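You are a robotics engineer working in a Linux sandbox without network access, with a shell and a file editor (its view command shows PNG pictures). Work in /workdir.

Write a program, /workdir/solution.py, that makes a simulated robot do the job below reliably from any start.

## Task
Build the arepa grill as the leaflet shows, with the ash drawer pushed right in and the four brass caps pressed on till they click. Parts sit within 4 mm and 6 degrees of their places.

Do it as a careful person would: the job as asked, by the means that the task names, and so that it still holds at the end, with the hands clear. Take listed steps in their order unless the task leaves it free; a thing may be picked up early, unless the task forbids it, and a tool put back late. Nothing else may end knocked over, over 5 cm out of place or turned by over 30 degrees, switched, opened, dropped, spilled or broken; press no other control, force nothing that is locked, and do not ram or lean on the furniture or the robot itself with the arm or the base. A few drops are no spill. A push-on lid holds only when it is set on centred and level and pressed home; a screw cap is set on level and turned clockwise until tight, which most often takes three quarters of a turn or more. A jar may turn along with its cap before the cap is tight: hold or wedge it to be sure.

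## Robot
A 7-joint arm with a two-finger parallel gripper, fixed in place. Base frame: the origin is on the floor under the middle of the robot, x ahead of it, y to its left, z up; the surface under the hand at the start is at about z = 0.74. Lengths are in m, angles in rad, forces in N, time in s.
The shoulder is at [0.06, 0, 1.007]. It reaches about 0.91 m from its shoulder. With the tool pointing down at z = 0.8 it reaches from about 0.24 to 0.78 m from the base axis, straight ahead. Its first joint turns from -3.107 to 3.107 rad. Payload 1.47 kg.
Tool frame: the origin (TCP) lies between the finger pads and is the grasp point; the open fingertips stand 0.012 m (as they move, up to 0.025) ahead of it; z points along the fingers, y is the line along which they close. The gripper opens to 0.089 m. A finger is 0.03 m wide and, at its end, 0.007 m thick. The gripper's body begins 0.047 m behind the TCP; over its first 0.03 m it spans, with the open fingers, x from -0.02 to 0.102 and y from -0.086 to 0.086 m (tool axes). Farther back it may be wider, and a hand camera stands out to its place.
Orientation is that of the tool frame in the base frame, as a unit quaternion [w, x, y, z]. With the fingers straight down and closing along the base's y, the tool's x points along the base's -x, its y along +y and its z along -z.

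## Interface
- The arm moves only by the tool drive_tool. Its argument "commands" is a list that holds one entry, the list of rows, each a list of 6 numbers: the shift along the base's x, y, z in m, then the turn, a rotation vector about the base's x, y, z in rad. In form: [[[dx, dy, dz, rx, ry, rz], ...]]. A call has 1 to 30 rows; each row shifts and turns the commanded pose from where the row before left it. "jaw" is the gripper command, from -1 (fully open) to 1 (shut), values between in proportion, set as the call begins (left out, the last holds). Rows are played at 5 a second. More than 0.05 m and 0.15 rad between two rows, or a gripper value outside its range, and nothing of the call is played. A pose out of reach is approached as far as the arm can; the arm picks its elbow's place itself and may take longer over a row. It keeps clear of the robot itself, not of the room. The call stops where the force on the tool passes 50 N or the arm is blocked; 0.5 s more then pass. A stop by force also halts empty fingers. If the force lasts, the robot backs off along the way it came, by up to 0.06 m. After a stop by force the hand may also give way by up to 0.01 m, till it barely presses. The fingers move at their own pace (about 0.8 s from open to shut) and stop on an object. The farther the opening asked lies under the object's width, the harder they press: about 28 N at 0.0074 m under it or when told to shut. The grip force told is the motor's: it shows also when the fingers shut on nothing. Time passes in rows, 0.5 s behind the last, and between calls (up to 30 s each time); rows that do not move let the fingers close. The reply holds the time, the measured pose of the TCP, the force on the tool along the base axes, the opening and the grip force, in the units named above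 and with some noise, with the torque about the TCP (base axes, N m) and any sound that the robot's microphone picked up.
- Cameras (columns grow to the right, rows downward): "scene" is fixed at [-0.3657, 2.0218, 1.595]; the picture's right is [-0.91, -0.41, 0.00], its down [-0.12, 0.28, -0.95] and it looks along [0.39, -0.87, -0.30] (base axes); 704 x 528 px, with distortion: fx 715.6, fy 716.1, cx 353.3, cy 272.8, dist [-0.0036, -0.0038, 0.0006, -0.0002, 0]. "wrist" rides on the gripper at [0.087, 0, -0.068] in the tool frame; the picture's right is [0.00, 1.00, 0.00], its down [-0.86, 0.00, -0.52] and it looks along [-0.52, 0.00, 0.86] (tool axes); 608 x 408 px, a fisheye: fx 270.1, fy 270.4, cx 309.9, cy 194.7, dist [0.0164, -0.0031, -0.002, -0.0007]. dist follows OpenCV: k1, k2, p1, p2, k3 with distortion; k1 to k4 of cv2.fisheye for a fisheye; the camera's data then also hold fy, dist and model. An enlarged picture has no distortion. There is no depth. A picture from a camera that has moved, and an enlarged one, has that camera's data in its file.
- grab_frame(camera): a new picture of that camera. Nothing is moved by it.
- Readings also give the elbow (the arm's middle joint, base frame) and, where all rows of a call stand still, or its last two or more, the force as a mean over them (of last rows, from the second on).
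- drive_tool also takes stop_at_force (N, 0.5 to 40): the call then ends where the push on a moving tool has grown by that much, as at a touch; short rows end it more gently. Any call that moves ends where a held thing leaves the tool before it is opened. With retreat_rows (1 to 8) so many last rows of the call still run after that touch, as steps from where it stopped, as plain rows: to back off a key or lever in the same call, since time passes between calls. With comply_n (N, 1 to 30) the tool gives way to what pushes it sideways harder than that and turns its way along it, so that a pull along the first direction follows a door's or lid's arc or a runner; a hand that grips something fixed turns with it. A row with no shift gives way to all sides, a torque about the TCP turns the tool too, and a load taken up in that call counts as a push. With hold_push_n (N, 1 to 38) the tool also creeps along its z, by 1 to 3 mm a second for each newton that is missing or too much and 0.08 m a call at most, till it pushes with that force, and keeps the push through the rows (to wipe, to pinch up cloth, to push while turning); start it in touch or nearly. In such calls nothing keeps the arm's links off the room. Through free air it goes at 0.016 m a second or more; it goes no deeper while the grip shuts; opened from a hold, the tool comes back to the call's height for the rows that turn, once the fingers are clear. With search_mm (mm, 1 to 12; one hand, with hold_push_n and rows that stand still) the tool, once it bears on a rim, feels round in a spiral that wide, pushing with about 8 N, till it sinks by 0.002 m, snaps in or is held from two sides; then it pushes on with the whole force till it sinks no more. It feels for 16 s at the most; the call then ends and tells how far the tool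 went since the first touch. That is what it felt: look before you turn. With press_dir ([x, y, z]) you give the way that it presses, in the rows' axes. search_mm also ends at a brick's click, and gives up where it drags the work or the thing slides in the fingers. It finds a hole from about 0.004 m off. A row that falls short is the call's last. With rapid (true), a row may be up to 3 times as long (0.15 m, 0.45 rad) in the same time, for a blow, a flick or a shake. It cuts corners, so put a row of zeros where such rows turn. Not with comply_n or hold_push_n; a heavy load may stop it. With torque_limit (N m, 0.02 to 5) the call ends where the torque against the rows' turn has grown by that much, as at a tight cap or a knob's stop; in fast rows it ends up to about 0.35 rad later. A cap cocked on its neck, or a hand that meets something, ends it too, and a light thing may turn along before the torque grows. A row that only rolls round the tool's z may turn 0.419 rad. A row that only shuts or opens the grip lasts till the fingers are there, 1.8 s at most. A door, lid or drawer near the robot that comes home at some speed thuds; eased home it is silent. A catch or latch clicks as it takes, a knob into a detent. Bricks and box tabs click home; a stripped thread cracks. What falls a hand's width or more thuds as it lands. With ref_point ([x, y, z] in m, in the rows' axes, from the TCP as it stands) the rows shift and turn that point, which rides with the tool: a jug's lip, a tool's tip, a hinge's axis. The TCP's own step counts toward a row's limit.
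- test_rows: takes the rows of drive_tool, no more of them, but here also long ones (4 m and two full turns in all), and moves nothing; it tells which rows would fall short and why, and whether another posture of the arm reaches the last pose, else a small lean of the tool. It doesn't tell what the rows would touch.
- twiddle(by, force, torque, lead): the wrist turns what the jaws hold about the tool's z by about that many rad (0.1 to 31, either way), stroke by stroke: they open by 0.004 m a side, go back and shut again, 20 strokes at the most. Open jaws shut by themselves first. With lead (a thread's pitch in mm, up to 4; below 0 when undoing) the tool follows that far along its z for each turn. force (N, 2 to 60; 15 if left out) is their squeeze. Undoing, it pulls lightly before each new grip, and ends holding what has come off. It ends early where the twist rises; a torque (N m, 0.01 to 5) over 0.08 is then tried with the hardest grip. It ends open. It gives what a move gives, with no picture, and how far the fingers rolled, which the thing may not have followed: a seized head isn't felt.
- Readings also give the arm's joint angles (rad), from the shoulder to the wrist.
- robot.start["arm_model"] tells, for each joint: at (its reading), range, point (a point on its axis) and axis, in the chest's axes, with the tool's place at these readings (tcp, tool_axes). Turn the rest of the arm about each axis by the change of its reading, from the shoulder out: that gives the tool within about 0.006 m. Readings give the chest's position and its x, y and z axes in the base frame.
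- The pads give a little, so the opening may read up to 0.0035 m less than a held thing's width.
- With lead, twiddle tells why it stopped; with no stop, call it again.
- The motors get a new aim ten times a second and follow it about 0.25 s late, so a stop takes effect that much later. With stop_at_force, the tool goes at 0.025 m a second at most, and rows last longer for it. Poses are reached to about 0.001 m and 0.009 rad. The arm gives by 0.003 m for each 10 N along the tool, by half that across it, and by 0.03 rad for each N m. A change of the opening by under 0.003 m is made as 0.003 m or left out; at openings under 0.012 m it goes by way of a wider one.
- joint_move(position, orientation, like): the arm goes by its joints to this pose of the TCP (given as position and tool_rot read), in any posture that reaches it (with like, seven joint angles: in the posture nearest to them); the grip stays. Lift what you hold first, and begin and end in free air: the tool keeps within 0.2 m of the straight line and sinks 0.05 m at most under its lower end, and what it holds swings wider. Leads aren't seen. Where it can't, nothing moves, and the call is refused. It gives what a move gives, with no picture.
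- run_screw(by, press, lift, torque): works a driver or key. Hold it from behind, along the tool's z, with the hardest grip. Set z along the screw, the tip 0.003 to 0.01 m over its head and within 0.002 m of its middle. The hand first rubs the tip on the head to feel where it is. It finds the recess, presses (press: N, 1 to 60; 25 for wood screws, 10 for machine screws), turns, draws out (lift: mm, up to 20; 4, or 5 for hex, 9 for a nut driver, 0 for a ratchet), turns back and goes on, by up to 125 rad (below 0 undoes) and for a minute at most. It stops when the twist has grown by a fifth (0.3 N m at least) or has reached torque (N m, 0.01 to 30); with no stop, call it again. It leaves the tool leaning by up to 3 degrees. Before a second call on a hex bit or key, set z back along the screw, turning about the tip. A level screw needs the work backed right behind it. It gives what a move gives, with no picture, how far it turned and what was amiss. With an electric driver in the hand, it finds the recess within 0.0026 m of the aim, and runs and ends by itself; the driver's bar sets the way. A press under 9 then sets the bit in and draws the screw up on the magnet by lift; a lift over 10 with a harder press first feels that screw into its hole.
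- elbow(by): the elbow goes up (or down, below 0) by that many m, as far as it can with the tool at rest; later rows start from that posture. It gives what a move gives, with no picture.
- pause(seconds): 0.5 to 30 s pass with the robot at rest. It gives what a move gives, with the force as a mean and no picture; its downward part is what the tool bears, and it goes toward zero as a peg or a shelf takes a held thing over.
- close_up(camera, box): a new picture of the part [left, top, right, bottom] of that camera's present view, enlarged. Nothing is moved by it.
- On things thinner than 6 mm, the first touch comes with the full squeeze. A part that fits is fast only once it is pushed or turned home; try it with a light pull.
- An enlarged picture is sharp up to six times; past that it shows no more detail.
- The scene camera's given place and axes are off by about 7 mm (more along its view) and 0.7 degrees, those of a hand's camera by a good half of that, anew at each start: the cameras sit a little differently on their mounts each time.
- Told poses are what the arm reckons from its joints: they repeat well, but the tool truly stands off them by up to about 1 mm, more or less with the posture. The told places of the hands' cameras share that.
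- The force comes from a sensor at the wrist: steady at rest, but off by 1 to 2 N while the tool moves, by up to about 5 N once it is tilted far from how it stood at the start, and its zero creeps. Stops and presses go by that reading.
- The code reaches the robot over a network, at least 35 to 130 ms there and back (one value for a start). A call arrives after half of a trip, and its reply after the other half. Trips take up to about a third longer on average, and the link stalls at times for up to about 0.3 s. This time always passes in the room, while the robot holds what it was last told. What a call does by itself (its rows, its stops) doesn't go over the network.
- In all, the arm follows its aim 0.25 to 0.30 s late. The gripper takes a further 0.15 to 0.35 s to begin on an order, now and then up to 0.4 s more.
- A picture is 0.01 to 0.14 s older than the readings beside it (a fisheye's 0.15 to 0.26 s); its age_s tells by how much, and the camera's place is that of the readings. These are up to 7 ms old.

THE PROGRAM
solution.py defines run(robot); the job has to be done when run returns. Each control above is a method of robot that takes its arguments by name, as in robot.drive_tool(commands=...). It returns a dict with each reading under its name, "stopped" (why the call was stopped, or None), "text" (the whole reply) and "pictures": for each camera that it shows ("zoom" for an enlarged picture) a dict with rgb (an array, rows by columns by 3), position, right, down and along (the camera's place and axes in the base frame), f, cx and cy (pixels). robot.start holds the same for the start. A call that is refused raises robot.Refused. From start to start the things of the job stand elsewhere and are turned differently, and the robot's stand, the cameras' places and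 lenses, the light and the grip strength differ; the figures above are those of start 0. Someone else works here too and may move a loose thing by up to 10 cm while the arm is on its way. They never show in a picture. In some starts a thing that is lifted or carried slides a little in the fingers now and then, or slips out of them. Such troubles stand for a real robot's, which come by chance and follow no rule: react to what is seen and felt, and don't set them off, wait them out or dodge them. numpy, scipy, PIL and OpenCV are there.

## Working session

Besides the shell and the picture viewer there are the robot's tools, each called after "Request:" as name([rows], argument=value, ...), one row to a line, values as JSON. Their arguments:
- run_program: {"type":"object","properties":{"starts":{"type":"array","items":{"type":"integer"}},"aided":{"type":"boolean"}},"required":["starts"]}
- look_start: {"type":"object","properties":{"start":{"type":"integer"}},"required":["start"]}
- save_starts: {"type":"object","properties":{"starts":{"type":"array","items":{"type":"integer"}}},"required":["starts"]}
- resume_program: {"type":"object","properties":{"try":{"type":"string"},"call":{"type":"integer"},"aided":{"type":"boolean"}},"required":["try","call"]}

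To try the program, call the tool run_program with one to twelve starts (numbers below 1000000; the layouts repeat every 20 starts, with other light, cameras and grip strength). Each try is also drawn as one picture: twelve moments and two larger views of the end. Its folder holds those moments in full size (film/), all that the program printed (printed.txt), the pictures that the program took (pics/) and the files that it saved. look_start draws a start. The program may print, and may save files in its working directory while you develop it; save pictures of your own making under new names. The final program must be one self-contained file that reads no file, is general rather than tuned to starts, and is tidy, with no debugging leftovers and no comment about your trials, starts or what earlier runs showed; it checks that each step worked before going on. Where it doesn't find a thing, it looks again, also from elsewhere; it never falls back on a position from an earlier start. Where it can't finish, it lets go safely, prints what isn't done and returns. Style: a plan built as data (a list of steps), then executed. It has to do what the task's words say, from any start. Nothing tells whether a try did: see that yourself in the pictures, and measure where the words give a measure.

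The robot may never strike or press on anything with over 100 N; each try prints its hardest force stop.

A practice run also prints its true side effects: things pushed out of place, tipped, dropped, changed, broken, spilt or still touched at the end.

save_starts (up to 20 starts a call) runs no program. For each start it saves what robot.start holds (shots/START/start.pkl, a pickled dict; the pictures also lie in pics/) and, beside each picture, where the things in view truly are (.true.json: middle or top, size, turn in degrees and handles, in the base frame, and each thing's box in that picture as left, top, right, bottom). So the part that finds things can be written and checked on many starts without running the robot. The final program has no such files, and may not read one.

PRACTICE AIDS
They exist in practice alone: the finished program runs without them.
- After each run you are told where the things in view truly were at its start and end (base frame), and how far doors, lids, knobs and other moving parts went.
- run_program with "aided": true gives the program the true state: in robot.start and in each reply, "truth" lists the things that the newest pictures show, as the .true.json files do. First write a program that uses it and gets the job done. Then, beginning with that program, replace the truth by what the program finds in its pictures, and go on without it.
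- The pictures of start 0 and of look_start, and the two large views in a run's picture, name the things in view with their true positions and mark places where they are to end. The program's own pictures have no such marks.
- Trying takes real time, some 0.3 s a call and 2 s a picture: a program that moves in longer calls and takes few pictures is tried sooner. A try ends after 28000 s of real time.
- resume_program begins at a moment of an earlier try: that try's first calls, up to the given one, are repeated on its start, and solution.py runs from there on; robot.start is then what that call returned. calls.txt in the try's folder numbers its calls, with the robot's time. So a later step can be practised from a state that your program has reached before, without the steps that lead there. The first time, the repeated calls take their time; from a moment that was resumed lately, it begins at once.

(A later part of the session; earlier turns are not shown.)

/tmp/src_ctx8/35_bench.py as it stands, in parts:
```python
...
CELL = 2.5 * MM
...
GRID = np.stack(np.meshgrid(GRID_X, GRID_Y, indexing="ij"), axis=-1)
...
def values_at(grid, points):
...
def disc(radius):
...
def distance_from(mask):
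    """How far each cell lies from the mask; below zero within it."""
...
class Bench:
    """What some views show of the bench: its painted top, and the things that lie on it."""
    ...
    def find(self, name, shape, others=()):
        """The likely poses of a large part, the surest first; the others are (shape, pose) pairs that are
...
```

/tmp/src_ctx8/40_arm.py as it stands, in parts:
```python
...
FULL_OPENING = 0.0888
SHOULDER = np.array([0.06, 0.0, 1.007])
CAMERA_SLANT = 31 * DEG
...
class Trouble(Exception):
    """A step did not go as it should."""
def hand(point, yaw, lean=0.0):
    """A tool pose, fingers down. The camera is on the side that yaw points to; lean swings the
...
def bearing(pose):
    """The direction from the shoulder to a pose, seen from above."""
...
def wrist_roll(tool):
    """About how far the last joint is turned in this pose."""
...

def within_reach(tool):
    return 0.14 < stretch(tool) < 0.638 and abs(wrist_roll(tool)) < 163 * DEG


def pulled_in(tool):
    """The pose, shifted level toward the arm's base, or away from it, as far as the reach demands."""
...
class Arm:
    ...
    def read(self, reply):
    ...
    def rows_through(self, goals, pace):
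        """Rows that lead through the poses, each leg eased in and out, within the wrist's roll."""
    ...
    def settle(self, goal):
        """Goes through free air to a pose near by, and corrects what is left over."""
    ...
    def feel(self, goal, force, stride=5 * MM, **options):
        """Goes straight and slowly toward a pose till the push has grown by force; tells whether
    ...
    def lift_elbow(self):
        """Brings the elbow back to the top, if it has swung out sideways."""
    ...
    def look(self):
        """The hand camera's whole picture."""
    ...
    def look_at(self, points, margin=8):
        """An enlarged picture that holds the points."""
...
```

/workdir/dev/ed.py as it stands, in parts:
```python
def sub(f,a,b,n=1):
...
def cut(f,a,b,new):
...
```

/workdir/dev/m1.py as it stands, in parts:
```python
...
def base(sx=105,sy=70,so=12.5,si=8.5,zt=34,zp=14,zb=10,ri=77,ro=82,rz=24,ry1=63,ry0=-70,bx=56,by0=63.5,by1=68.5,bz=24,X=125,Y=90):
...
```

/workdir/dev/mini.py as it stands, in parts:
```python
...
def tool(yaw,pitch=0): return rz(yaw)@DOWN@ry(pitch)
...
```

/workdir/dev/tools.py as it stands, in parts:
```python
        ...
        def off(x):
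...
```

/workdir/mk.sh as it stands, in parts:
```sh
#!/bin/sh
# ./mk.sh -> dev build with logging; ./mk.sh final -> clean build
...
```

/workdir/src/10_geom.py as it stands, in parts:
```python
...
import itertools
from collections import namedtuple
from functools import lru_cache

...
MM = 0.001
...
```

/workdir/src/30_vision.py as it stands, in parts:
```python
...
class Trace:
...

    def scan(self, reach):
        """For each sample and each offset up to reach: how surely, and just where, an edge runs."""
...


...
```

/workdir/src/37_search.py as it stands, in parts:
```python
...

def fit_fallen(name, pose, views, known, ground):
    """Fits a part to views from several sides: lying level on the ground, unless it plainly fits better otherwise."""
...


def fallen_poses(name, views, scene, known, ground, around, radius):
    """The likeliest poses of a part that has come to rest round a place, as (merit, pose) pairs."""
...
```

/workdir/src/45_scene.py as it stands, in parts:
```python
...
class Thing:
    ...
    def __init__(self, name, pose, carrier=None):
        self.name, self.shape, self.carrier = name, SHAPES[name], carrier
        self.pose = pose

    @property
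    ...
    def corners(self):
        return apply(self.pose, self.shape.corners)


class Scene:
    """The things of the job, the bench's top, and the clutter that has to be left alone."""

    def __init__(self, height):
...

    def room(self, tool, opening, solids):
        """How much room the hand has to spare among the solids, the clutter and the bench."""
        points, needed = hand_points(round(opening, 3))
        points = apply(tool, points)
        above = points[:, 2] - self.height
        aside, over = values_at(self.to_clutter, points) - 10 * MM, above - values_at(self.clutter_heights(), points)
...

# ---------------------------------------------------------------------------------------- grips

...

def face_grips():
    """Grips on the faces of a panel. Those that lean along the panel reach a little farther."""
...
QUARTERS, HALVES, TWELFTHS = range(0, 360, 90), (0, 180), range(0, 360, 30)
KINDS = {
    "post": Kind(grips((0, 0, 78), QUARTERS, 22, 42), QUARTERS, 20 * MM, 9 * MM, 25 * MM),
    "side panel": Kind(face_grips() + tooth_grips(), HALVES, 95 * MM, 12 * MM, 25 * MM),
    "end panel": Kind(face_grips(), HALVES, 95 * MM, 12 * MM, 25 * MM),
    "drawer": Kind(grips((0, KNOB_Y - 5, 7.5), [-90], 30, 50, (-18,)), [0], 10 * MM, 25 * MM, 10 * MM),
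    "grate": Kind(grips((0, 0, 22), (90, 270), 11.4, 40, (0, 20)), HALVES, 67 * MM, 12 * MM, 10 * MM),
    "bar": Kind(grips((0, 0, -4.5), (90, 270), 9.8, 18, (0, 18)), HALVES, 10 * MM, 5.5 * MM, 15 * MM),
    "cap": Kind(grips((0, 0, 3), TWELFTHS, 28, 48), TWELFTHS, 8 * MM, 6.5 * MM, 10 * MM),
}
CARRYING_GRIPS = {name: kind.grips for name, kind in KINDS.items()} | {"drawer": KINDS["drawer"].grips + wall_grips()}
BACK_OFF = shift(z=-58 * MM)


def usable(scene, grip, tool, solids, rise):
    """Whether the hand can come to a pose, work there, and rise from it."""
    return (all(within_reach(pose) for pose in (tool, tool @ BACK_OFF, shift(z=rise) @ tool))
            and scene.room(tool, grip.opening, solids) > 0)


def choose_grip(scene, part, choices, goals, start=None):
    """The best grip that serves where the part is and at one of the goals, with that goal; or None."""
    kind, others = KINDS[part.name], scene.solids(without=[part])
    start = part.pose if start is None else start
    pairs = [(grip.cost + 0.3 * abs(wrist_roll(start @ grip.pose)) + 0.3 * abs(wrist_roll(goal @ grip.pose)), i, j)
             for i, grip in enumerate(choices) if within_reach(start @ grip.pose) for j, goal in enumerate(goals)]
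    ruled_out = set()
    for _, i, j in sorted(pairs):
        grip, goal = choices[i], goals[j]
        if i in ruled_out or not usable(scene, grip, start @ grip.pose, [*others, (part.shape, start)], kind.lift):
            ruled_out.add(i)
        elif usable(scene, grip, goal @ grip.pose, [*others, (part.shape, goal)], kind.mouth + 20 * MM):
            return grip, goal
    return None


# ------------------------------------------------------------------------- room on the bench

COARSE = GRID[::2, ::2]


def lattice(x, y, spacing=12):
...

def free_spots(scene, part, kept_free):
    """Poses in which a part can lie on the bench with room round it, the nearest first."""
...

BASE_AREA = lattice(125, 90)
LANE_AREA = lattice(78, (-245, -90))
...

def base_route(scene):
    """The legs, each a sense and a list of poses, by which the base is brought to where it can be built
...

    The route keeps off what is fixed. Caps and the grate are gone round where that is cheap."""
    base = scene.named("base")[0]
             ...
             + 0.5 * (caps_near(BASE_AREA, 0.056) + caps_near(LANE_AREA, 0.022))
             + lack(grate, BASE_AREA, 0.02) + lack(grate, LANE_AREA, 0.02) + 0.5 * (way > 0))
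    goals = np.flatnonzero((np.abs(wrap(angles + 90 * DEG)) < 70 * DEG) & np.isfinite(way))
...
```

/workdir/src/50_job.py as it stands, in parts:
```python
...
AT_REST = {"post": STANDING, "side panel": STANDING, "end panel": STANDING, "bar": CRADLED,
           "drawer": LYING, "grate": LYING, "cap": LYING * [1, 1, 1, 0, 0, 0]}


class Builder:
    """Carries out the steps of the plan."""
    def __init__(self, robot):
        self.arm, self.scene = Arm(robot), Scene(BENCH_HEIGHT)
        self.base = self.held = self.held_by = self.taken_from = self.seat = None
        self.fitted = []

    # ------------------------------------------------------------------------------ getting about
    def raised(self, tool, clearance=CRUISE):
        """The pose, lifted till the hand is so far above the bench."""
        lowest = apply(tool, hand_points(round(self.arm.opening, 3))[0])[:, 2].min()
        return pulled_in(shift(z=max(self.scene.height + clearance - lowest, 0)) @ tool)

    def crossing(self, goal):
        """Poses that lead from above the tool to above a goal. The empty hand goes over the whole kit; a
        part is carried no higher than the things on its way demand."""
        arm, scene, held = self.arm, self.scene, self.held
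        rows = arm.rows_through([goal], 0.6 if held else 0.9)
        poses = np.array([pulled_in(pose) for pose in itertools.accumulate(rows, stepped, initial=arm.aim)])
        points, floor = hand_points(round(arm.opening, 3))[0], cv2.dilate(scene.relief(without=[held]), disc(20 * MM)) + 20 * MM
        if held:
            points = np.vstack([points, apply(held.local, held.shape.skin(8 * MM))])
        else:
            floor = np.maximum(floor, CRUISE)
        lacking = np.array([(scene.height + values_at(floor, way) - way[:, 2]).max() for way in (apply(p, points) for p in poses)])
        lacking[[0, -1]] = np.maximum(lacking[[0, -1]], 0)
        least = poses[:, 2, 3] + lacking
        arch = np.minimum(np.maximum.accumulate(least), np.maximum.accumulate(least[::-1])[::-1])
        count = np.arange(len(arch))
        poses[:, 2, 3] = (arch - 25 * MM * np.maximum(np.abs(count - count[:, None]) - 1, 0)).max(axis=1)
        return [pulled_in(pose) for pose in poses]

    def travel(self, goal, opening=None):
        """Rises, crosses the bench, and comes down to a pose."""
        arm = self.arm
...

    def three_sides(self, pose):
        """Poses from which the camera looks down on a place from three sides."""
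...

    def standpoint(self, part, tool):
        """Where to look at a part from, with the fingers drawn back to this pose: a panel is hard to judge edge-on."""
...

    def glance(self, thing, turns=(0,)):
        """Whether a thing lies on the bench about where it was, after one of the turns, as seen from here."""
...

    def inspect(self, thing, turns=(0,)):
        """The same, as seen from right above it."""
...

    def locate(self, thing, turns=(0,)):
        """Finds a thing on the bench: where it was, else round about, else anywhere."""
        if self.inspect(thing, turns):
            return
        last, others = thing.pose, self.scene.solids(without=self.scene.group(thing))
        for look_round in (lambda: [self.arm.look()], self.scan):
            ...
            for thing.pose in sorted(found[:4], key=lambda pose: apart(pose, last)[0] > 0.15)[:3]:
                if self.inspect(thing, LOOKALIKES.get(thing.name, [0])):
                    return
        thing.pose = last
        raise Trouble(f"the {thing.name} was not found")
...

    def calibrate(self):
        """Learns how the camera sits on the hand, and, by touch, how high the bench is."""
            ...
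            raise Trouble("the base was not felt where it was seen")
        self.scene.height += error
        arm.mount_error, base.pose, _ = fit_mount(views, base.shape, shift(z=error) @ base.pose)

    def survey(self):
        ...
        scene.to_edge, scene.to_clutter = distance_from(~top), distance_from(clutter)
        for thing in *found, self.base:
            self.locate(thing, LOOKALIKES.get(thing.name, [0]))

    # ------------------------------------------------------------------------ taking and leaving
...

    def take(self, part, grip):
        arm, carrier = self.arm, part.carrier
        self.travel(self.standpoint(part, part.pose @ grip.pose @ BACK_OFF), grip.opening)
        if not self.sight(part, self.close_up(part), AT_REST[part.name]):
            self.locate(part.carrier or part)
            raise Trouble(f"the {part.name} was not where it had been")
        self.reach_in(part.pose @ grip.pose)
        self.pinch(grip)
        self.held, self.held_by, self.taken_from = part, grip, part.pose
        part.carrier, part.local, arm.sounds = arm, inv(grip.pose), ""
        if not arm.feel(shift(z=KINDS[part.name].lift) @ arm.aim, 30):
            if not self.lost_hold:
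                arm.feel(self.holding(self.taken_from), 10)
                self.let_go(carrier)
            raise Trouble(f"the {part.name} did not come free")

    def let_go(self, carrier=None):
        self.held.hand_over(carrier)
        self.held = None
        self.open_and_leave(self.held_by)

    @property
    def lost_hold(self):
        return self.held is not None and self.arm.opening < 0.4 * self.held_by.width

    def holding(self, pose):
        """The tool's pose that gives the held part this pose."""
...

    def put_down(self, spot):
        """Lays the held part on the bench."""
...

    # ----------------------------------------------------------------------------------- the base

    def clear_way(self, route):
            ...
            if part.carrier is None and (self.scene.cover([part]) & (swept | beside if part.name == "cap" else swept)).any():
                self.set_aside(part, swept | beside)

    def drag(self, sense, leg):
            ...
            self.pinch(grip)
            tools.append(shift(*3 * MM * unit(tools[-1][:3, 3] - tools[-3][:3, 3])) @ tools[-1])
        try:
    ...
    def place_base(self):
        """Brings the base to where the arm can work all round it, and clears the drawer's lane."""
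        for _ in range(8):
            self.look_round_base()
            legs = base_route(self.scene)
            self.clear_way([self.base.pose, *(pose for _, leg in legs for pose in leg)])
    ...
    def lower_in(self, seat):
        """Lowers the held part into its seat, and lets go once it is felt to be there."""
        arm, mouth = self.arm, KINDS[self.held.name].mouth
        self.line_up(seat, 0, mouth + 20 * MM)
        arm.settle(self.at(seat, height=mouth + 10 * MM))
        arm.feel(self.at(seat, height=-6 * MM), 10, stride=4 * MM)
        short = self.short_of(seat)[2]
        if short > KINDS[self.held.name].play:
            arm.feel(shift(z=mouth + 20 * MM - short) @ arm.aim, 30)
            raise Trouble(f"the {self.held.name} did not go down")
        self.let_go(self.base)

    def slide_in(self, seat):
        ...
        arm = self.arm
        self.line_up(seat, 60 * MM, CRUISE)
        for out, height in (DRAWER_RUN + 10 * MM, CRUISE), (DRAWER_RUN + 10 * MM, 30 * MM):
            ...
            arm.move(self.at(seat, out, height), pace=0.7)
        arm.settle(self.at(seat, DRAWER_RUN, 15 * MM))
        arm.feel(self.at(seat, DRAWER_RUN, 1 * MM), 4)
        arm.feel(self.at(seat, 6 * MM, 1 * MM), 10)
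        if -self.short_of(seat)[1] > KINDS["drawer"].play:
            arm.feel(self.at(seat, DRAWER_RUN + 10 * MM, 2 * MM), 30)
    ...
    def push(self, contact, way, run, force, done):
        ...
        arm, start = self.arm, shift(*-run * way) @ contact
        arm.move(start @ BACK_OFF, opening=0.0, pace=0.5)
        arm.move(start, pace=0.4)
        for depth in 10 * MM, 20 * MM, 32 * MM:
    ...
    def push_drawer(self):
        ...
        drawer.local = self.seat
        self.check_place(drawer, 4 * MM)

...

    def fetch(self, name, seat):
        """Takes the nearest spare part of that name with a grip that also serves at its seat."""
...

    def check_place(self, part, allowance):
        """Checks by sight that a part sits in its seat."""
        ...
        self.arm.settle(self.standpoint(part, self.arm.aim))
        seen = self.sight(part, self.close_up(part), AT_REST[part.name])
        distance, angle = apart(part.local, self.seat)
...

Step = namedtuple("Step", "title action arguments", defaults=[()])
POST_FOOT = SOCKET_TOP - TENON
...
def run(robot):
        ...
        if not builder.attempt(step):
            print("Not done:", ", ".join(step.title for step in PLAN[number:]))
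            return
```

```bash
cd /workdir && rm -rf /tmp/src_ctx9 && cp -r src /tmp/src_ctx9 && cat > /tmp/e1.py <<'EOF'
exec(open('/workdir/dev/ed.py').read())
# ---- arm: wrist points
sub('A','''def within_reach(tool):''','''WRIST = lathe((20, -46), (38, -33), (50, 0), sides=16) * MM


def arm_points(tool, opening):
    """Points on the hand and under the wrist, and how much room each one needs."""
    points, needed = hand_points(round(opening, 3))
    axis, inward = tool[:3, 2], (SHOULDER - tool[:3, 3]) * [1, 1, 0]
    wrist = tool[:3, 3] - 0.247 * axis + 0.076 * unit(inward - (inward @ axis) * axis)
    return np.vstack([apply(tool, points), wrist + WRIST]), np.r_[needed, np.full(len(WRIST), 8 * MM)]


def handy(tools):
    """Whether tool poses lean little enough, and have the fingers about level with each other."""
    return (tools[..., 2, 2] < -np.cos(62 * DEG)) & (np.abs(tools[..., 2, 1]) < np.sin(28 * DEG))


def within_reach(tool):''')
# ---- scene
sub('S','''        self.name, self.shape, self.carrier = name, SHAPES[name], carrier
        self.pose = pose
''','''        self.name, self.shape, self.carrier = name, SHAPES[name], carrier
        self.pose, self.failed_grips = pose, Counter()
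''')
sub('G','from collections import namedtuple','from collections import Counter, namedtuple')
sub('S','''        return apply(self.pose, self.shape.corners)

''','''        return apply(self.pose, self.shape.corners)

    def middle(self):
        return apply(self.pose, self.shape.middle)

''')
sub('S','''        points, needed = hand_points(round(opening, 3))
        points = apply(tool, points)
        above''','''        points, needed = arm_points(tool, opening)
        above''')
sub('S','''def face_grips():''','''def lying_grips(rest, points, yaws, turns, depth, width, steepest=55):
    """Grips that reach so deep past points of a part that lies in a rest, shifted aside to clear the ground."""
    found, leans = [], [lean for lean in (0, 20, -20, 35, -35, 45, -45, 55, -55) if abs(lean) <= steepest]
    for (rank, point), yaw, lean in itertools.product(enumerate(points), yaws, np.multiply(leans, DEG)):
        tip = hand(apply(rest, np.multiply(point, MM)), yaw * DEG, lean) @ shift(z=depth * MM)
        lacking = 15 * MM * abs(np.sin(lean)) + 1.2 * MM - tip[2, 3]
        pose = inv(rest) @ tip @ shift(x=lacking / np.sin(lean) if lacking > 0 else 0, z=-fingertip(width * MM))
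        for turned, (cost, spare) in itertools.product([turn(z=angle * DEG) @ pose for angle in turns], ((3, 20), (4, 9))):
            found.append(Grip(cost + abs(lean) + rank / 3, turned, turned, width * MM, (width + spare) * MM))
    return found


def face_grips():''')
cut('S','''KINDS = {''','''# ------------------------------------------------------------------------- room on the bench''','''KINDS = {
    "post": Kind(grips((0, 0, 78), QUARTERS, 22, 42)
                 + lying_grips(RESTS["post"][0], [(0, 0, z) for z in (72, 95, 52, 35)], HALVES, QUARTERS, 7, 22),
                 QUARTERS, 20 * MM, 9 * MM, 25 * MM),
    "side panel": Kind(face_grips() + tooth_grips(), HALVES, 95 * MM, 12 * MM, 25 * MM),
    "end panel": Kind(face_grips(), HALVES, 95 * MM, 12 * MM, 25 * MM),
    "drawer": Kind(grips((0, KNOB_Y - 5, 7.5), [-90], 30, 50, (-18,)), [0], 10 * MM, 25 * MM, 10 * MM),
    "grate": Kind(grips((0, 0, 22), (90, 270), 11.4, 40, (0, 20)), HALVES, 67 * MM, 12 * MM, 10 * MM),
    "bar": Kind(grips((0, 0, -4.5), (90, 270), 9.8, 18, (0, 18))
                + lying_grips(RESTS["bar"][0], [(0, y, 0) for y in (0, 25, -25, 45, -45)], [90], HALVES, 4.5, 9.8, 35),
                HALVES, 10 * MM, 5.5 * MM, 15 * MM),
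    "cap": Kind(grips((0, 0, 3), TWELFTHS, 28, 48), TWELFTHS, 8 * MM, 6.5 * MM, 10 * MM),
}
CARRYING_GRIPS = {name: kind.grips for name, kind in KINDS.items()} | {
    "drawer": KINDS["drawer"].grips + wall_grips(),
    "cap": (KINDS["cap"].grips + lying_grips(RESTS["cap"][0], [(0, 0, 9)], [0], TWELFTHS, 3.5, 28, 35)
            + [grip for rest in RESTS["cap"][1:] for grip in lying_grips(rest, [(0, 0, 6)], HALVES, TWELFTHS, 4.5, 28)])}
BACK_OFF = shift(z=-58 * MM)


def usable(scene, grip, tool, solids, rise):
    """Whether the hand can come to a pose, work there, and rise from it."""
    return (all(within_reach(pose) for pose in (tool, tool @ BACK_OFF, shift(z=rise) @ tool))
            and all(scene.room(tool @ shift(z=-back * MM), grip.opening, solids) > 0 for back in (0, 28, 58)))


def serves(scene, part, grip, pose, rise):
    """Whether a grip can be used on a part that is so posed."""
    return usable(scene, grip, pose @ grip.pose, [*scene.solids(without=[part]), (part.shape, pose)], rise)


def choose_grip(scene, part, choices, goals, start=None):
    """The best grip that serves where the part is and at one of the goals, with that goal; or None."""
    kind, start = KINDS[part.name], part.pose if start is None else start
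    poses = np.reshape([grip.pose for grip in choices], (-1, 1, 4, 4))
    taking, leaving = start @ poses, np.array(goals) @ poses

    def cost(pair):
        grip, rolls = choices[pair[0]], abs(wrist_roll(taking[pair[0], 0])) + abs(wrist_roll(leaving[tuple(pair)]))
        return grip.cost + 0.3 * rolls + 100 * goals[pair[1]][2, 3] + part.failed_grips[id(grip)]

    @lru_cache(maxsize=None)
    def can_take(number):
        return serves(scene, part, choices[number], start, kind.lift)

    for i, j in sorted(np.argwhere(handy(taking) & handy(leaving)), key=cost):
        if can_take(i) and serves(scene, part, choices[i], goals[j], kind.mouth + 20 * MM):
            return choices[i], goals[j]
    return None


''')
cut('S','''def free_spots(''','''BASE_AREA =''','''def free_spots(scene, part, rest, kept_free):
    """Poses in which a part can lie in a rest on the bench with room round it, the nearest first."""
    others = [thing for thing in scene.things if thing is not part]
    field = np.minimum.reduce([distance_from(scene.cover(others)), distance_from(kept_free) + 15 * MM,
                               scene.to_clutter - 15 * MM, scene.to_edge + 10 * MM])
    size = apply(rest, part.shape.corners).max(axis=0) / MM
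    yaws = yaw_of(part.pose @ inv(rest)) + np.array([0] if abs(size[0] - size[1]) < 1 else TWELFTHS) * DEG
    room = least_under(field, lattice(*size[:2]), yaws)[:, ::4, ::4]
    places = COARSE[::4, ::4]
    out = np.linalg.norm(places - SHOULDER[:2], axis=2)
    cost = (np.linalg.norm(places - part.middle()[:2], axis=2) + 0.05 * np.abs(wrap(yaws - yaws[0]))[:, None, None]
            + 10 * np.maximum(45 * MM - room, 0) + 3 * np.maximum(out - 0.58, 0))
    spots = np.argwhere((room > 10 * MM) & (out > 0.28) & (out < 0.78))
    spots = spots[np.argsort(cost[tuple(spots.T)])[:400]]
    return [flat(*places[i, j], scene.height, yaws[k]) @ rest for k, i, j in spots]


Move = namedtuple("Move", "grip release spot")


def moves_to(scene, part, start, spots):
    """The moves by which a part can be taken from a pose, and let go in, or just over, each of the spots."""
    kind = KINDS[part.name]
    choices = [grip for grip in CARRYING_GRIPS[part.name] if handy(start @ grip.pose) and serves(scene, part, grip, start, kind.lift)]
    for spot in spots:
        goals = [shift(z=drop * MM) @ spot @ turn(z=angle * DEG) for drop in (0, 6, 12) for angle in kind.turns]
        choice = choose_grip(scene, part, choices, goals, start)
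        if choice:
            yield Move(*choice, spot)


def first_move(scene, part, kept_free, suits):
    """The first of the moves that bring a part to lie handily in a free spot that suits; or None."""
    spots = [free_spots(scene, part, rest, kept_free) for rest in RESTS[part.name]]
    good = list(itertools.islice(filter(suits, spots[0]), 120))
    for move in moves_to(scene, part, part.pose, good):
        return move
    staging = [move for some in spots for move in itertools.islice(moves_to(scene, part, part.pose, some[::5]), 8)]
    return next((move for move in staging if any(moves_to(scene, part, move.spot, good[::5]))), staging[0] if staging else None)


def over_bare_bench(scene, part, end):
    """The corners of a way from a part to a place that leads as little as may be over other things or near the edge."""
    places = GRID[::6, ::6]
    out = np.linalg.norm(places - SHOULDER[:2], axis=2)
    clear = np.minimum(distance_from(scene.relief([part]) > 20 * MM), scene.to_edge - 50 * MM)[::6, ::6]
    toll = (1 + 6 * np.clip(1 - clear / 0.05, 0, 2) + 30 * ((out < 0.27) | (out > 0.74))).ravel()
    one, other = cKDTree(places.reshape(-1, 2)).query_pairs(14 * CELL, output_type="ndarray").T
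    places = places.reshape(-1, 2)
    lengths = np.linalg.norm(places[one] - places[other], axis=1) * (toll[one] + toll[other])
    first, last = (np.linalg.norm(places - place[:2], axis=1).argmin() for place in (part.middle(), end))
    graph = sparse.csr_matrix((lengths, (one, other)), shape=(len(places),) * 2)
    path, onward = [first], csgraph.dijkstra(graph, directed=False, indices=last, return_predecessors=True)[1]
    while onward[path[-1]] >= 0:
        path.append(onward[path[-1]])
    return cv2.approxPolyDP(places[path].astype(np.float32), 15 * MM, False)[1:-1, 0]


''')
sub('S','def base_route(scene):','def base_route(scene, reluctance):')
sub('S','''    The route keeps off what is fixed. Caps and the grate are gone round where that is cheap."""''','''    The route keeps off what is fixed. Caps and the grate are gone round where that is cheap. The base
    stays where it is unless another place is better by the reluctance."""''')
sub('S','+ 0.5 * (way > 0))','+ reluctance * (way > 0))')
# ---- search
cut('F','def fit_fallen(','def fallen_poses(','''def fit_fallen(name, pose, views, scene, known, ground):
    """Fits a part to views from several sides: lying level on the ground, unless it plainly fits better
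    otherwise. A pose in which it would float, or sink into something, counts for less."""
    shape, spans = SHAPES[name], np.var(SHAPES[name].corners, axis=0)

    def judged(found, doubt):
        gap = abs(scene.gaps(apply(found.pose, shape.skin(3 * MM)), known).min())
        return found._replace(support=found.support - doubt - np.interp(gap, [2 * MM, 6 * MM], [0, 0.15]))

    turns = np.minimum(2.5 * MM / np.sqrt(spans.sum() - spans), 9 * DEG) * [1, name != "bar", name != "cap"]
    free = judged(fit(shape, pose, views, np.r_[np.full(3, 3.5 * MM), turns], known, pivot=shift(*shape.middle)), 0.08)
    askew = min((free.pose @ inv(rest) for rest in RESTS[name]), key=tilt_of)
    if tilt_of(askew) > 20 * DEG:
        return free
    middle = apply(free.pose, shape.middle)
    height = np.percentile(values_at(ground, apply(free.pose, shape.skin(shape.radius / 5))), 70)
    level = flat(*middle[:2], height, yaw_of(askew)) @ inv(askew) @ free.pose
    level = fit(shape, level, views, [3 * MM, 3 * MM, 0.5 * MM, 0, 0, 2 * DEG], known, pivot=level_axes(shape, level))
    return max(judged(level, 0), free, key=lambda found: found.support)


''')
cut('S','''    def room(self''','''# ---------------------------------------------------------------------------------------- grips''','''    def gaps(self, points, solids):
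        """About how far each point is from the solids and the bench."""
        gaps = points[:, 2] - self.height
        for shape, pose in solids:
            local = apply(inv(pose), points)
            near = np.flatnonzero(shape.beside(local, 20 * MM))
            gaps[near] = np.minimum(gaps[near], shape.distance(local[near]))
        return gaps

    def room(self, tool, opening, solids):
        """How much room the hand has to spare among the solids, the clutter and the bench."""
        points, needed = arm_points(tool, opening)
        aside = values_at(self.to_clutter, points) - 10 * MM
        over = points[:, 2] - self.height - values_at(self.clutter_heights(), points)
        return (np.minimum(self.gaps(points, solids), np.maximum(aside, over)) - needed).min()


''')
EOF
python /tmp/e1.py && cat dev/tools.py | head -40; cat dev/t4.py
```

```text
import glob,json,pickle,sys
from PIL import Image
for _f in sorted(glob.glob('/workdir/src/*.py')): exec(open(_f).read())
np.set_printoptions(precision=4,suppress=True,linewidth=160)
NOM=shift(0.0868,0,-0.0671); NOM[:3,:3]=np.array([[0,1,0],[-.8561,0,-.5169],[-.5169,0,.8561]]).T
def load(png,opening=0.0888,err=np.eye(4)):
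    p=json.load(open(png[:-4]+'.json')); p['rgb']=np.array(Image.open(png).convert('RGB'))
    v=View(p,[],err); v.tool=v.told@inv(NOM); v.hand=[(finger_shape(round(opening,3)),v.tool)]; return v
def V(p,T,o,err=np.eye(4)):
    v=View(p,[(finger_shape(round(o,3)),T)],err); v.tool=T; return v
def draw(view,things,others=(),k=1.5,crop=None):
    im=(255*(view.rgb/255.)**0.7).astype(np.uint8); im=cv2.resize(im,None,fx=k,fy=k,interpolation=cv2.INTER_CUBIC)
    for i,(s,p) in enumerate(things):
        t=Trace(view,s,p,list(others)+[x for j,x in enumerate(things) if j!=i])
        if not len(t.local): continue
        sure,place=t.scan(5); b=(sure*(np.abs(place)<1.5)).max(axis=1)
        for u,bb,tg in zip(t.pixels,b,t.tangent):
            a=((u+.5)*k-.5)
            cv2.line(im,tuple(np.rint((a-tg*1.5)*16).astype(int)),tuple(np.rint((a+tg*1.5)*16).astype(int)),(0,255,0) if bb>.25 else (255,0,0),1,cv2.LINE_AA,4)
    return im
def sheet(ims,cols,out='pics/m.png'):
    h=max(i.shape[0] for i in ims);w=max(i.shape[1] for i in ims)
    o=np.zeros((h*((len(ims)+cols-1)//cols),w*cols,3),np.uint8)
    for n,i in enumerate(ims): o[n//cols*h:n//cols*h+i.shape[0],n%cols*w:n%cols*w+i.shape[1]]=i
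    Image.fromarray(o).save(out)
def pfit(build,dims,free,poses,views,pspread,err=np.eye(4),espread=np.zeros(6),perview=np.zeros(6),blurs=(4,4,3,3,2,2,1.5,1,1,.8),others=(),which=None):
    """parametric fit. poses: list of object poses; which: list of (view idx,pose idx)"""
    dims=dict(dims); poses=[p.copy() for p in poses]; pv=np.zeros((len(views),6))
    which=which or [(i,j) for i in range(len(views)) for j in range(len(poses))]
    for blur in blurs:
        sh=Shape(build(**dims))
        for v,d in zip(views,pv): v.pose=v.told@err@twist(d)
        tr=[(i,j,Trace(views[i],sh,poses[j],list(others)+[(sh,p) for jj,p in enumerate(poses) if jj!=j and (i,jj) in which])) for i,j in which]
        tr=[x for x in tr if len(x[2].local)]
        sp=np.r_[np.ones(len(free))*2,np.tile(pspread,len(poses)),espread,np.tile(perview,len(views))]
        a=len(free);b=a+6*len(poses)
        def off(x):
            d=dict(dims)
            for n,v in zip(free,x): d[n]+=v
            C=np.vstack(build(**d))*MM; o=[]
# grips for all layouts from truth
exec(open('dev/tools.py').read())
import time
for s in range(20):
    seen={}
    for c in ('scene','wrist'):
        for t in json.load(open(f'shots/{s}/pics/000_{c}.true.json'))['things']: seen[(t['name'],tuple(t['centre']))]=t
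    by={}
    for t in seen.values(): by.setdefault(t['name'].split()[-1],[]).append(t)
    sc=Scene(.74); p=max(by['post'],key=lambda t:t['centre'][1])['centre']
    rack=Thing('rack',flat(p[0]+.124,p[1]-.081,.74,0)); sc.things=[rack]+[Thing(m,rack.pose@L,rack) for m,L in PACKED['rack'] if m!='post']
    B=Thing('base',flat(.6,p[1]-.36,.74,-80*DEG)); sc.things+=[B]+[Thing('post',B.pose@part_pose(x,y,14),B) for x,y in CORNERS]
    d=by['drawer'][0]; D=Thing('drawer',flat(*d['centre'][:2],.74,d['yaw']*DEG)); sc.things.append(D)
    line=f'{s} '; t0=time.time()
    for st in PLAN[7:11]:
        n,seat,_=st.arguments; part=min([x for x in sc.named(n) if x.carrier is rack],key=lambda x:x.pose[0,3])
        ch=choose_grip(sc,part,KINDS[n].grips,[B.pose@seat@turn(z=a*DEG) for a in HALVES])
        if not ch: line+=' NONE'; continue
        g=ch[0]; line+=f" | lean {tilt_of(g.pose@turn(x=np.pi))/DEG:.0f} x{g.pose[0,3]*1e3:.0f} z{g.pose[2,3]*1e3:.0f} w {g.width*1e3:.0f}"
        part.hand_over(B); part.pose=ch[1]
    goal=[B.pose@DRAWER_SEAT]
    ch=choose_grip(sc,D,KINDS['drawer'].grips,goal); line+=f' || direct {bool(ch)} workable {workable(B.pose)}'
    ch=choose_grip(sc,D,CARRYING_GRIPS['drawer'],[flat(.45,-.3,.74,a*DEG) for a in TWELFTHS])
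    if ch: g=ch[0]; line+=f" lean {tilt_of(g.pose@turn(x=np.pi))/DEG:.0f} cost {g.cost:.1f} {(g.pose[:3,3]*1e3).round()}"
    print(line,'%.1f'%(time.time()-t0))
```

```bash
cd /workdir && cat > /tmp/e2.py <<'EOF'
exec(open('/workdir/dev/ed.py').read())
sub('J','''        self.base = self.held = self.held_by = self.taken_from = self.seat = None
        self.fitted = []
''','''        self.base = self.seat = self.missing = None
        self.held = self.held_by = self.taken_from = self.taken_off = self.last_taken = None
        self.fitted = []
''')
sub('J','''        lowest = apply(tool, hand_points(round(self.arm.opening, 3))[0])[:, 2].min()
''','''        lowest = arm_points(tool, self.arm.opening)[0][:, 2].min()
''')
cut('J','''    def crossing(self''','''        lacking[[0, -1]] =''','''    def crossing(self, goal):
        """Poses that lead from above the tool to above a goal. The empty hand goes over the whole kit. A
        part is carried no higher than the things on its way demand, and a small one goes round them."""
        arm, scene, held, goals = self.arm, self.scene, self.held, [goal]
        floor = cv2.dilate(scene.relief(without=[held]), disc(20 * MM)) + 20 * MM
        load = apply(held.local, held.shape.skin(8 * MM)) if held else np.zeros((0, 3))
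        if not held:
            floor = np.maximum(floor, CRUISE)
        elif held.shape.radius < 70 * MM:
            grasp = held.local @ shift(*held.shape.middle)
            corners = over_bare_bench(scene, held.middle(), (goal @ grasp)[:3, 3], without=[held])
            run = np.cumsum(np.linalg.norm(np.diff([held.middle()[:2], *corners, (goal @ grasp)[:2, 3]], axis=0), axis=1))
            swing = np.array(arm.rows_through([goal], 1.0))[:, 3:]
            for corner, share in zip(corners[::-1], run[-2::-1] / run[-1]):
                tool = list(itertools.accumulate(np.pad(swing, ((0, 0), (3, 0))), stepped, initial=arm.aim))[round(share * len(swing))]
                goals.insert(0, shift(*corner - (tool @ grasp)[:2, 3]) @ tool)
        rows = arm.rows_through(goals, 0.6 if held else 0.9)
        poses = np.array([pulled_in(pose) for pose in itertools.accumulate(rows, stepped, initial=arm.aim)])
        ways = [np.vstack([arm_points(pose, arm.opening)[0], apply(pose, load)]) for pose in poses]
        lacking = np.array([(scene.height + values_at(floor, way) - way[:, 2]).max() for way in ways])
''')
sub('S','def over_bare_bench(scene, part, end):','def over_bare_bench(scene, start, end, without):')
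sub('S','a way from a part to a place that leads','a way between two places that leads')
sub('S','scene.relief([part]) > 20 * MM','scene.relief(without) > 20 * MM')
sub('S','for place in (part.middle(), end))','for place in (start, end))')
cut('J','''    def three_sides(self''','''    def standpoint(''','''    def three_sides(self, place):
        """Poses from which the camera looks down on a place from three sides."""
        out = np.linalg.norm(place[:2] - SHOULDER[:2])
        middle = flat(*SHOULDER[:2], 0, bearing(shift(*place))) @ shift(x=np.clip(out, 0.47, 0.7))
        return [self.vantage(middle @ shift(*offset), 0.24) for offset in ((0, 0.11), (-0.1 if out > 0.6 else 0.1, 0), (0, -0.11))]

''')
cut('J','''    def glance(self''','''    def inspect(''','''    def sight_part(self, part):
        """Whether a part is seen from here, about where it should be."""
        if part.carrier is None:
            return self.sight(part, self.close_up(part), LYING, level_axes(part.shape, part.pose))
        return self.sight(part, self.close_up(part), AT_REST[part.name])

    def glance(self, thing, turns=(0,)):
        """Whether a thing lies on the bench about where it was, after one of the turns, as seen from here."""
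        view, last, found = self.close_up(thing, 14), thing.pose, []
        for angle in turns:
            thing.pose = last @ turn(z=angle * DEG)
            found.append((self.sight(thing, view, FROM_ABOVE, level_axes(thing.shape, thing.pose)), thing.pose))
        support, thing.pose = max(found, key=lambda pair: pair[0])
        return support > 0

''')
cut('J','''    def scan(self''','''    def calibrate(''','''    def tour(self, stations, look):
        """The views that look gives at each of the stations, from the nearer end on."""
        views, nearer_last = [], apart(self.arm.pose, stations[-1])[0] < apart(self.arm.pose, stations[0])[0]
        for station in stations[::-1] if nearer_last else stations:
            self.travel(station, FULL_OPENING)
            views.append(look())
        return views

    def scan(self):
        """Views of the whole bench from above."""
        stations = [hand((0.52, y, self.scene.height + 0.37), 0, CAMERA_SLANT) for y in np.linspace(0.44, -0.44, 5)]
        return self.tour(stations, self.arm.look)

    def locate(self, thing):
        """Finds a thing on the bench: where it was, else round about, else anywhere."""
        last, others = thing.pose, self.scene.solids(without=self.scene.group(thing))
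        turns = LOOKALIKES.get(thing.name, [0])
        if self.inspect(thing, [0] if self.last_taken else turns):
            return
        if thing.name in RESTS:
            return self.hunt(thing)
        for look_round in (lambda: [self.arm.look()], self.scan):
            found = Bench(look_round(), self.scene.height).find(thing.name, self.scene.group_shape(thing), others)
            for thing.pose in sorted(found[:4], key=lambda pose: apart(pose, last)[0] > 0.15)[:3]:
                if self.inspect(thing, turns):
                    return
        thing.pose = last
        raise Trouble(f"the {thing.name} was not found")

    def hunt(self, part, guesses=()):
        """Finds a part that has fallen or been moved, however it lies: round where it was, else farther off."""
        scene, shape, last = self.scene, part.shape, part.middle()[:2]
        known, ground = scene.solids(without=[part]), scene.relief([part]) + scene.height
        farther = [place for place in SEARCH_PLACES if values_at(scene.to_edge, place) > -50 * MM]
        for place in last, *sorted(farther, key=lambda place: np.linalg.norm(place - last)):
            views = self.tour(self.three_sides(place), self.arm.look)
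            hints = [(0.35, pose) for pose in (part.pose, *guesses)] + fallen_poses(part.name, views, scene, known, ground, place, 0.17)
            fits = [(merit, fit_fallen(part.name, pose, views, scene, known, ground)) for merit, pose in hints]
            merit, best = max(fits, key=lambda pair: pair[0] + pair[1].support)
            if merit + best.support > 0.75:
                middle = apply(best.pose, shape.middle)
                views = self.tour(self.three_sides(middle), lambda: self.arm.look_at(middle + (shape.radius + 0.02) * box(1, 1, 0)))
                near = [found.pose for _, found in fits if np.linalg.norm(apply(found.pose, shape.middle) - middle) < 30 * MM]
                best = max((fit_fallen(part.name, pose, views, scene, known, ground) for pose in near), key=lambda found: found.support)
                if best.support > 0.35:
                    part.carrier, part.local = None, best.pose
                    return
        raise Trouble(f"the {part.name} was not found")

    def look_round_base(self):
        """Makes sure of where the base is, and of the loose parts near it."""
        self.locate(self.base)
        near = [part for part in self.scene.named("grate", "cap", "drawer")
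                if part.carrier is None and apart(part.pose, self.base.pose)[0] < 0.3]
        for part in [part for part in near if not self.glance(part)]:
            self.locate(part)

''')
sub('J','''        for thing in *found, self.base:
            self.locate(thing, LOOKALIKES.get(thing.name, [0]))
''','''        for thing in *found, self.base:
            self.locate(thing, LOOKALIKES.get(thing.name, [0]))
''')
sub('J','''    def locate(self, thing):''','''    def locate(self, thing, turns=(0,)):''')
sub('J','''        turns = LOOKALIKES.get(thing.name, [0])
        if self.inspect(thing, [0] if self.last_taken else turns):''','''        if self.inspect(thing, turns):''')
sub('J','''                if self.inspect(thing, turns):
                    return
        thing.pose = last''','''                if self.inspect(thing, LOOKALIKES.get(thing.name, [0])):
                    return
        thing.pose = last''')
sub('J','''        self.scene.height += error
''','''        self.scene.height += error
''')
cut('J','''    def take(self''','''    def let_go(''','''    def take(self, part, grip):
        """Picks a part up. A grip that fails is less likely to be chosen again."""
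        arm, carrier = self.arm, part.carrier
        part.failed_grips[id(grip)] += 2
        self.travel(self.standpoint(part, part.pose @ grip.pose @ BACK_OFF), grip.opening)
        if not self.sight_part(part):
            before = part.pose
            if carrier:
                self.locate(carrier)
            self.missing = part if apart(before, part.pose)[0] < 4 * MM else None
            raise Trouble(f"the {part.name} was not where it had been")
        self.missing = self.last_taken = part
        self.reach_in(part.pose @ grip.pose)
        self.pinch(grip)
        self.held, self.held_by, self.taken_from, self.taken_off, self.missing = part, grip, part.pose, carrier, None
        part.carrier, part.local, arm.sounds = arm, inv(grip.pose), ""
        if not arm.feel(shift(z=KINDS[part.name].lift) @ arm.aim, 30) and not self.lost_hold:
            arm.feel(self.holding(self.taken_from), 10)
            self.let_go(carrier)
            self.missing = part
            raise Trouble(f"the {part.name} did not come free")
        part.failed_grips[id(grip)] -= 2
        self.check_grip()

''')
sub('J','''    def holding(self, pose):''','''    def check_grip(self):
        if self.lost_hold:
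            raise Trouble(f"the {self.held.name} slipped out of the fingers")

    def holding(self, pose):''')
cut('J','''    def put_down(self''','''    # ----------------------------------------------------------------------------------- the base''','''    def put_down(self, pose, carrier=None):
        """Lowers the held part to a pose, or till it bears on something, and lets go."""
        self.travel(self.holding(shift(z=30 * MM) @ pose))
        self.arm.feel(self.holding(shift(z=-4 * MM) @ pose), 4)
        self.check_grip()
        self.let_go(carrier)

    def shift_part(self, part, move):
        """Moves a part to a spot on the bench, and sees how it has come to lie."""
        turned_over, self.seat = part.pose[2, :3] @ move.release[2, :3] < np.cos(30 * DEG), None
        self.take(part, move.grip)
        self.put_down(move.release)
        part.pose = move.spot
        if turned_over or not self.inspect(part):
            self.missing = part
            self.recover()

    def recover(self):
        """Looks for a part that has gone astray, and puts back one that is of no use as it is held."""
        part = self.held
        if self.lost_hold:
            part.hand_over(None)
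            self.held, self.missing = None, part
        elif part:
            part.failed_grips[id(self.held_by)] += 2
            if self.seat is None or self.taken_off is None and part.failed_grips[id(self.held_by)] > 2:
                self.missing = part
                self.put_down(self.taken_from)
        if self.missing:
            guesses = [self.taken_from] + ([] if self.seat is None else [self.base.pose @ self.seat])
            self.hunt(self.missing, guesses if self.missing is self.last_taken and self.taken_from is not None else [])
            self.missing = None

''')
sub('J','''                self.set_aside(part, swept | beside)
''','''                move = first_move(self.scene, part, swept | beside, lambda spot: True)
                if not move:
                    raise Trouble(f"there is no place for the {part.name}")
                self.shift_part(part, move)
''')
sub('J','shift(*3 * MM * unit(tools[-1]','shift(*7 * MM * unit(tools[-1]')
sub('J','''        for _ in range(8):
            self.look_round_base()
            legs = base_route(self.scene)''','''        for number in range(1, 9):
            self.look_round_base()
            legs = base_route(self.scene, reluctance=0.5 * number)''')
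cut('J','''        self.line_up(seat, 60 * MM, CRUISE)''','''        arm.settle(self.at(seat, DRAWER_RUN, 15''','''        self.line_up(seat, DRAWER_RUN + 10 * MM, 100 * MM)
        arm.lift_elbow()
        arm.move(self.at(seat, DRAWER_RUN + 10 * MM, 30 * MM), pace=0.7)
''')
sub('J','''        short = self.short_of(seat)[2]
''','''        self.check_grip()
        short = self.short_of(seat)[2]
''')
sub('J','''        if -self.short_of(seat)[1] >''','''        self.check_grip()
        if -self.short_of(seat)[1] >''')
sub('J','''        arm.move(start @ BACK_OFF, opening=0.0, pace=0.5)
''','''        if apart(arm.aim, start @ BACK_OFF)[0] > 60 * MM:
            self.travel(start @ BACK_OFF, 0.0)
        arm.move(start @ BACK_OFF, opening=0.0, pace=0.5)
''')
cut('J','''    def fetch(self''','''    def check_place(''','''    def spares(self, name):
        """The parts of that name that are still to be fitted: one that was last in hand, then the nearest."""
        return sorted((part for part in self.scene.named(name) if part not in self.fitted),
                      key=lambda part: (part is not self.last_taken, np.linalg.norm(part.pose[:2, 3] - SHOULDER[:2])))

    def fetch(self, name, goals):
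        """Takes a spare part with a grip that also serves at one of the goals; lays it more handily first, if need be."""
        scene, choices, kept_free = self.scene, KINDS[name].grips, working_area([self.base.pose])[1]
        for _ in range(5):
            for part in self.spares(name):
                choice = choose_grip(scene, part, choices, goals)
                if choice:
                    self.seat = inv(self.base.pose) @ choice[1]
                    return self.take(part, choice[0])
                move = first_move(scene, part, kept_free, lambda spot: choose_grip(scene, part, choices, goals, spot))
                if move:
                    self.shift_part(part, move)
                    break
            else:
                break
        raise Trouble(f"there is no grip for the {name}")

''')
cut('J','''        seen = self.sight(part, self.close_up(part), AT_REST''','''Step = namedtuple''','''        if not self.sight_part(part) or not lies_in(part.local, self.seat):
            self.missing = part
            raise Trouble(f"the {part.name} is not seen in its place")
        part.local = self.seat

    def mount(self, name, seat, way):
        """Fits a part in the given way, unless it has been found there after trouble."""
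        part, seats = self.held or self.spares(name)[0], [seat @ turn(z=angle * DEG) for angle in KINDS[name].turns]
        found_in = [seat for seat in seats if not self.held and lies_in(inv(self.base.pose) @ part.pose, seat)]
        if found_in:
            part.carrier, part.local, self.seat = self.base, found_in[0], found_in[0]
        else:
            if not self.held:
                self.fetch(name, [self.base.pose @ seat for seat in seats])
            part = self.held
            way(self, self.seat)
        self.fitted.append(part)

    def withdraw(self):
        self.locate(self.base)

    def give_up(self):
        """Puts back what is held, and takes the hand out of the way."""
        with suppress(Trouble, self.arm.robot.Refused):
            if self.held and not self.lost_hold:
                self.put_down(self.taken_from, self.taken_off)
        with suppress(Trouble, self.arm.robot.Refused):
            self.arm.grip(min(self.arm.opening + 20 * MM, FULL_OPENING))
            self.arm.move(self.raised(self.arm.aim, 0.25), pace=0.5)

    def attempt(self, step):
        """Carries out a step, and tries again after trouble till the same one keeps coming up; tells whether it was done."""
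        troubles = Counter()
        while max(troubles.values(), default=0) < 4 and troubles.total() < 12:
            try:
                self.recover()
                step.action(self, *step.arguments)
                return True
            except (Trouble, self.arm.robot.Refused) as trouble:
                print(f"{step.title}: {trouble}")
                troubles[str(trouble)] += 1
        return False


''')
sub('J','def check_place(self, part, allowance):','def check_place(self, part):')
sub('J','self.check_place(drawer, 4 * MM)','self.check_place(drawer)')
sub('J','''            raise Trouble(f"the {self.held.name} did not go down")
        self.let_go(self.base)
''','''            raise Trouble(f"the {part.name} did not go down")
        self.let_go(self.base)
        part.local = seat
        self.check_place(part)
''')
sub('J','''        arm, mouth = self.arm, KINDS[self.held.name].mouth
''','''        arm, part, mouth = self.arm, self.held, KINDS[self.held.name].mouth
''')
sub('J','if short > KINDS[self.held.name].play:','if short > KINDS[part.name].play:')
sub('J','''            print("Not done:"''','''            builder.give_up()
            print("Not done:"''')
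sub('J','''class Builder:''','''SEARCH_PLACES = np.array(list(itertools.product((0.42, 0.68), (-0.5, -0.25, 0, 0.25, 0.5))))


def lies_in(pose, seat):
    distance, angle = apart(pose, seat)
    return distance < 4 * MM and angle < 5 * DEG


class Builder:''')
sub('J','''[1, 1, 1, 0, 0, 0]}


SEARCH''','''[1, 1, 1, 0, 0, 0]}
SEARCH''')
sub('G','from functools import','from contextlib import suppress\nfrom functools import')
EOF
python /tmp/e2.py && python -V && ./mk.sh final && OMP_NUM_THREADS=1 python dev/t4.py
```

```text
Python 3.13.15
0  | lean 0 x0 z87 w 3 | lean 25 x0 z92 w 3 | lean 0 x0 z87 w 3 | lean 0 x0 z87 w 3 || direct False workable False lean 35 cost 1.7 [-74.  16.  33.] 0.5
1  | lean 0 x0 z87 w 3 | lean 25 x0 z92 w 3 | lean 0 x0 z87 w 3 | lean 0 x0 z87 w 3 || direct False workable True lean 48 cost 2.1 [74. 20. 32.] 0.2
2  | lean 0 x0 z87 w 3 | lean 0 x0 z87 w 3 | lean 0 x0 z87 w 3 | lean 0 x0 z87 w 3 || direct True workable True lean 18 cost 0.6 [  0. -81.  31.] 0.5
3  | lean 0 x0 z87 w 3 | lean 0 x0 z87 w 3 | lean 0 x0 z87 w 3 | lean 0 x0 z87 w 3 || direct False workable False lean 48 cost 2.1 [-74.   8.  32.] 0.3
4  | lean 0 x0 z87 w 3 | lean 0 x0 z87 w 3 | lean 0 x0 z87 w 3 | lean 0 x0 z87 w 3 || direct False workable False lean 20 cost 1.2 [-74.  18.  33.] 0.3
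5  | lean 0 x0 z87 w 3 | lean 0 x0 z87 w 3 | lean 0 x0 z87 w 3 | lean 0 x0 z87 w 3 || direct False workable True lean 35 cost 1.7 [ 2. 78. 33.] 0.3
6  | lean 0 x0 z87 w 3 | lean 0 x0 z87 w 3 | lean 0 x0 z87 w 3 | lean 0 x0 z87 w 3 || direct False workable False lean 0 cost 0.5 [12. 78. 29.] 0.3
7  | lean 0 x0 z87 w 3 | lean 0 x0 z87 w 3 | lean 0 x0 z87 w 3 | lean 0 x0 z87 w 3 || direct False workable False lean 35 cost 1.7 [-74.  12.  33.] 0.3
8  | lean 0 x0 z87 w 3 | lean 0 x0 z87 w 3 | lean 0 x0 z87 w 3 | lean 0 x0 z87 w 3 || direct False workable False lean 48 cost 2.1 [-6. 78. 32.] 0.3
9  | lean 25 x0 z92 w 3 | lean 15 x0 z110 w 19 | lean 0 x0 z87 w 3 | lean 0 x0 z87 w 3 || direct False workable False lean 35 cost 1.7 [ 2. 78. 33.] 0.4
10  | lean 0 x0 z87 w 3 | lean 25 x0 z92 w 3 | lean 0 x0 z87 w 3 | lean 0 x0 z87 w 3 || direct False workable False lean 0 cost 0.5 [74.  2. 29.] 0.2
11  | lean 0 x0 z87 w 3 | lean 25 x0 z92 w 3 | lean 0 x0 z87 w 3 | lean 0 x0 z87 w 3 || direct False workable False lean 35 cost 1.7 [74. 16. 33.] 0.2
12  | lean 0 x0 z87 w 3 | lean 0 x0 z87 w 3 | lean 0 x0 z87 w 3 | lean 0 x0 z87 w 3 || direct False workable True lean 35 cost 1.7 [74. 16. 33.] 0.2
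13  | lean 25 x0 z92 w 3 | lean 25 x0 z108 w 19 | lean 0 x0 z87 w 3 | lean 0 x0 z87 w 3 || direct False workable False lean 48 cost 2.1 [ 6. 78. 32.] 0.2
14  | lean 0 x0 z87 w 3 | lean 0 x0 z87 w 3 | lean 0 x0 z87 w 3 | lean 0 x0 z87 w 3 || direct False workable True lean 35 cost 1.7 [-2. 78. 33.] 0.3
15  | lean 45 x0 z96 w 3 | lean 35 x0 z107 w 19 | lean 0 x0 z87 w 3 | lean 25 x0 z92 w 3 || direct False workable False lean 35 cost 3.3 [ 44. -44.  33.] 0.2
16  | lean 0 x0 z87 w 3 | lean 0 x0 z87 w 3 | lean 0 x0 z87 w 3 | lean 0 x0 z87 w 3 || direct False workable False lean 20 cost 1.2 [74. 10. 33.] 0.2
17  | lean 0 x0 z87 w 3 | lean 0 x0 z87 w 3 | lean 0 x0 z87 w 3 | lean 0 x0 z87 w 3 || direct True workable False lean 18 cost 0.6 [  0. -81.  31.] 0.3
18  | lean 25 x0 z92 w 3 | lean 25 x0 z108 w 19 | lean 0 x0 z87 w 3 | lean 0 x0 z87 w 3 || direct False workable False lean 48 cost 2.1 [-74.   8.  32.] 0.3
19  | lean 0 x0 z87 w 3 | lean 25 x0 z92 w 3 | lean 0 x0 z87 w 3 | lean 0 x0 z87 w 3 || direct False workable False lean 20 cost 1.2 [74. 10. 33.] 0.2
```

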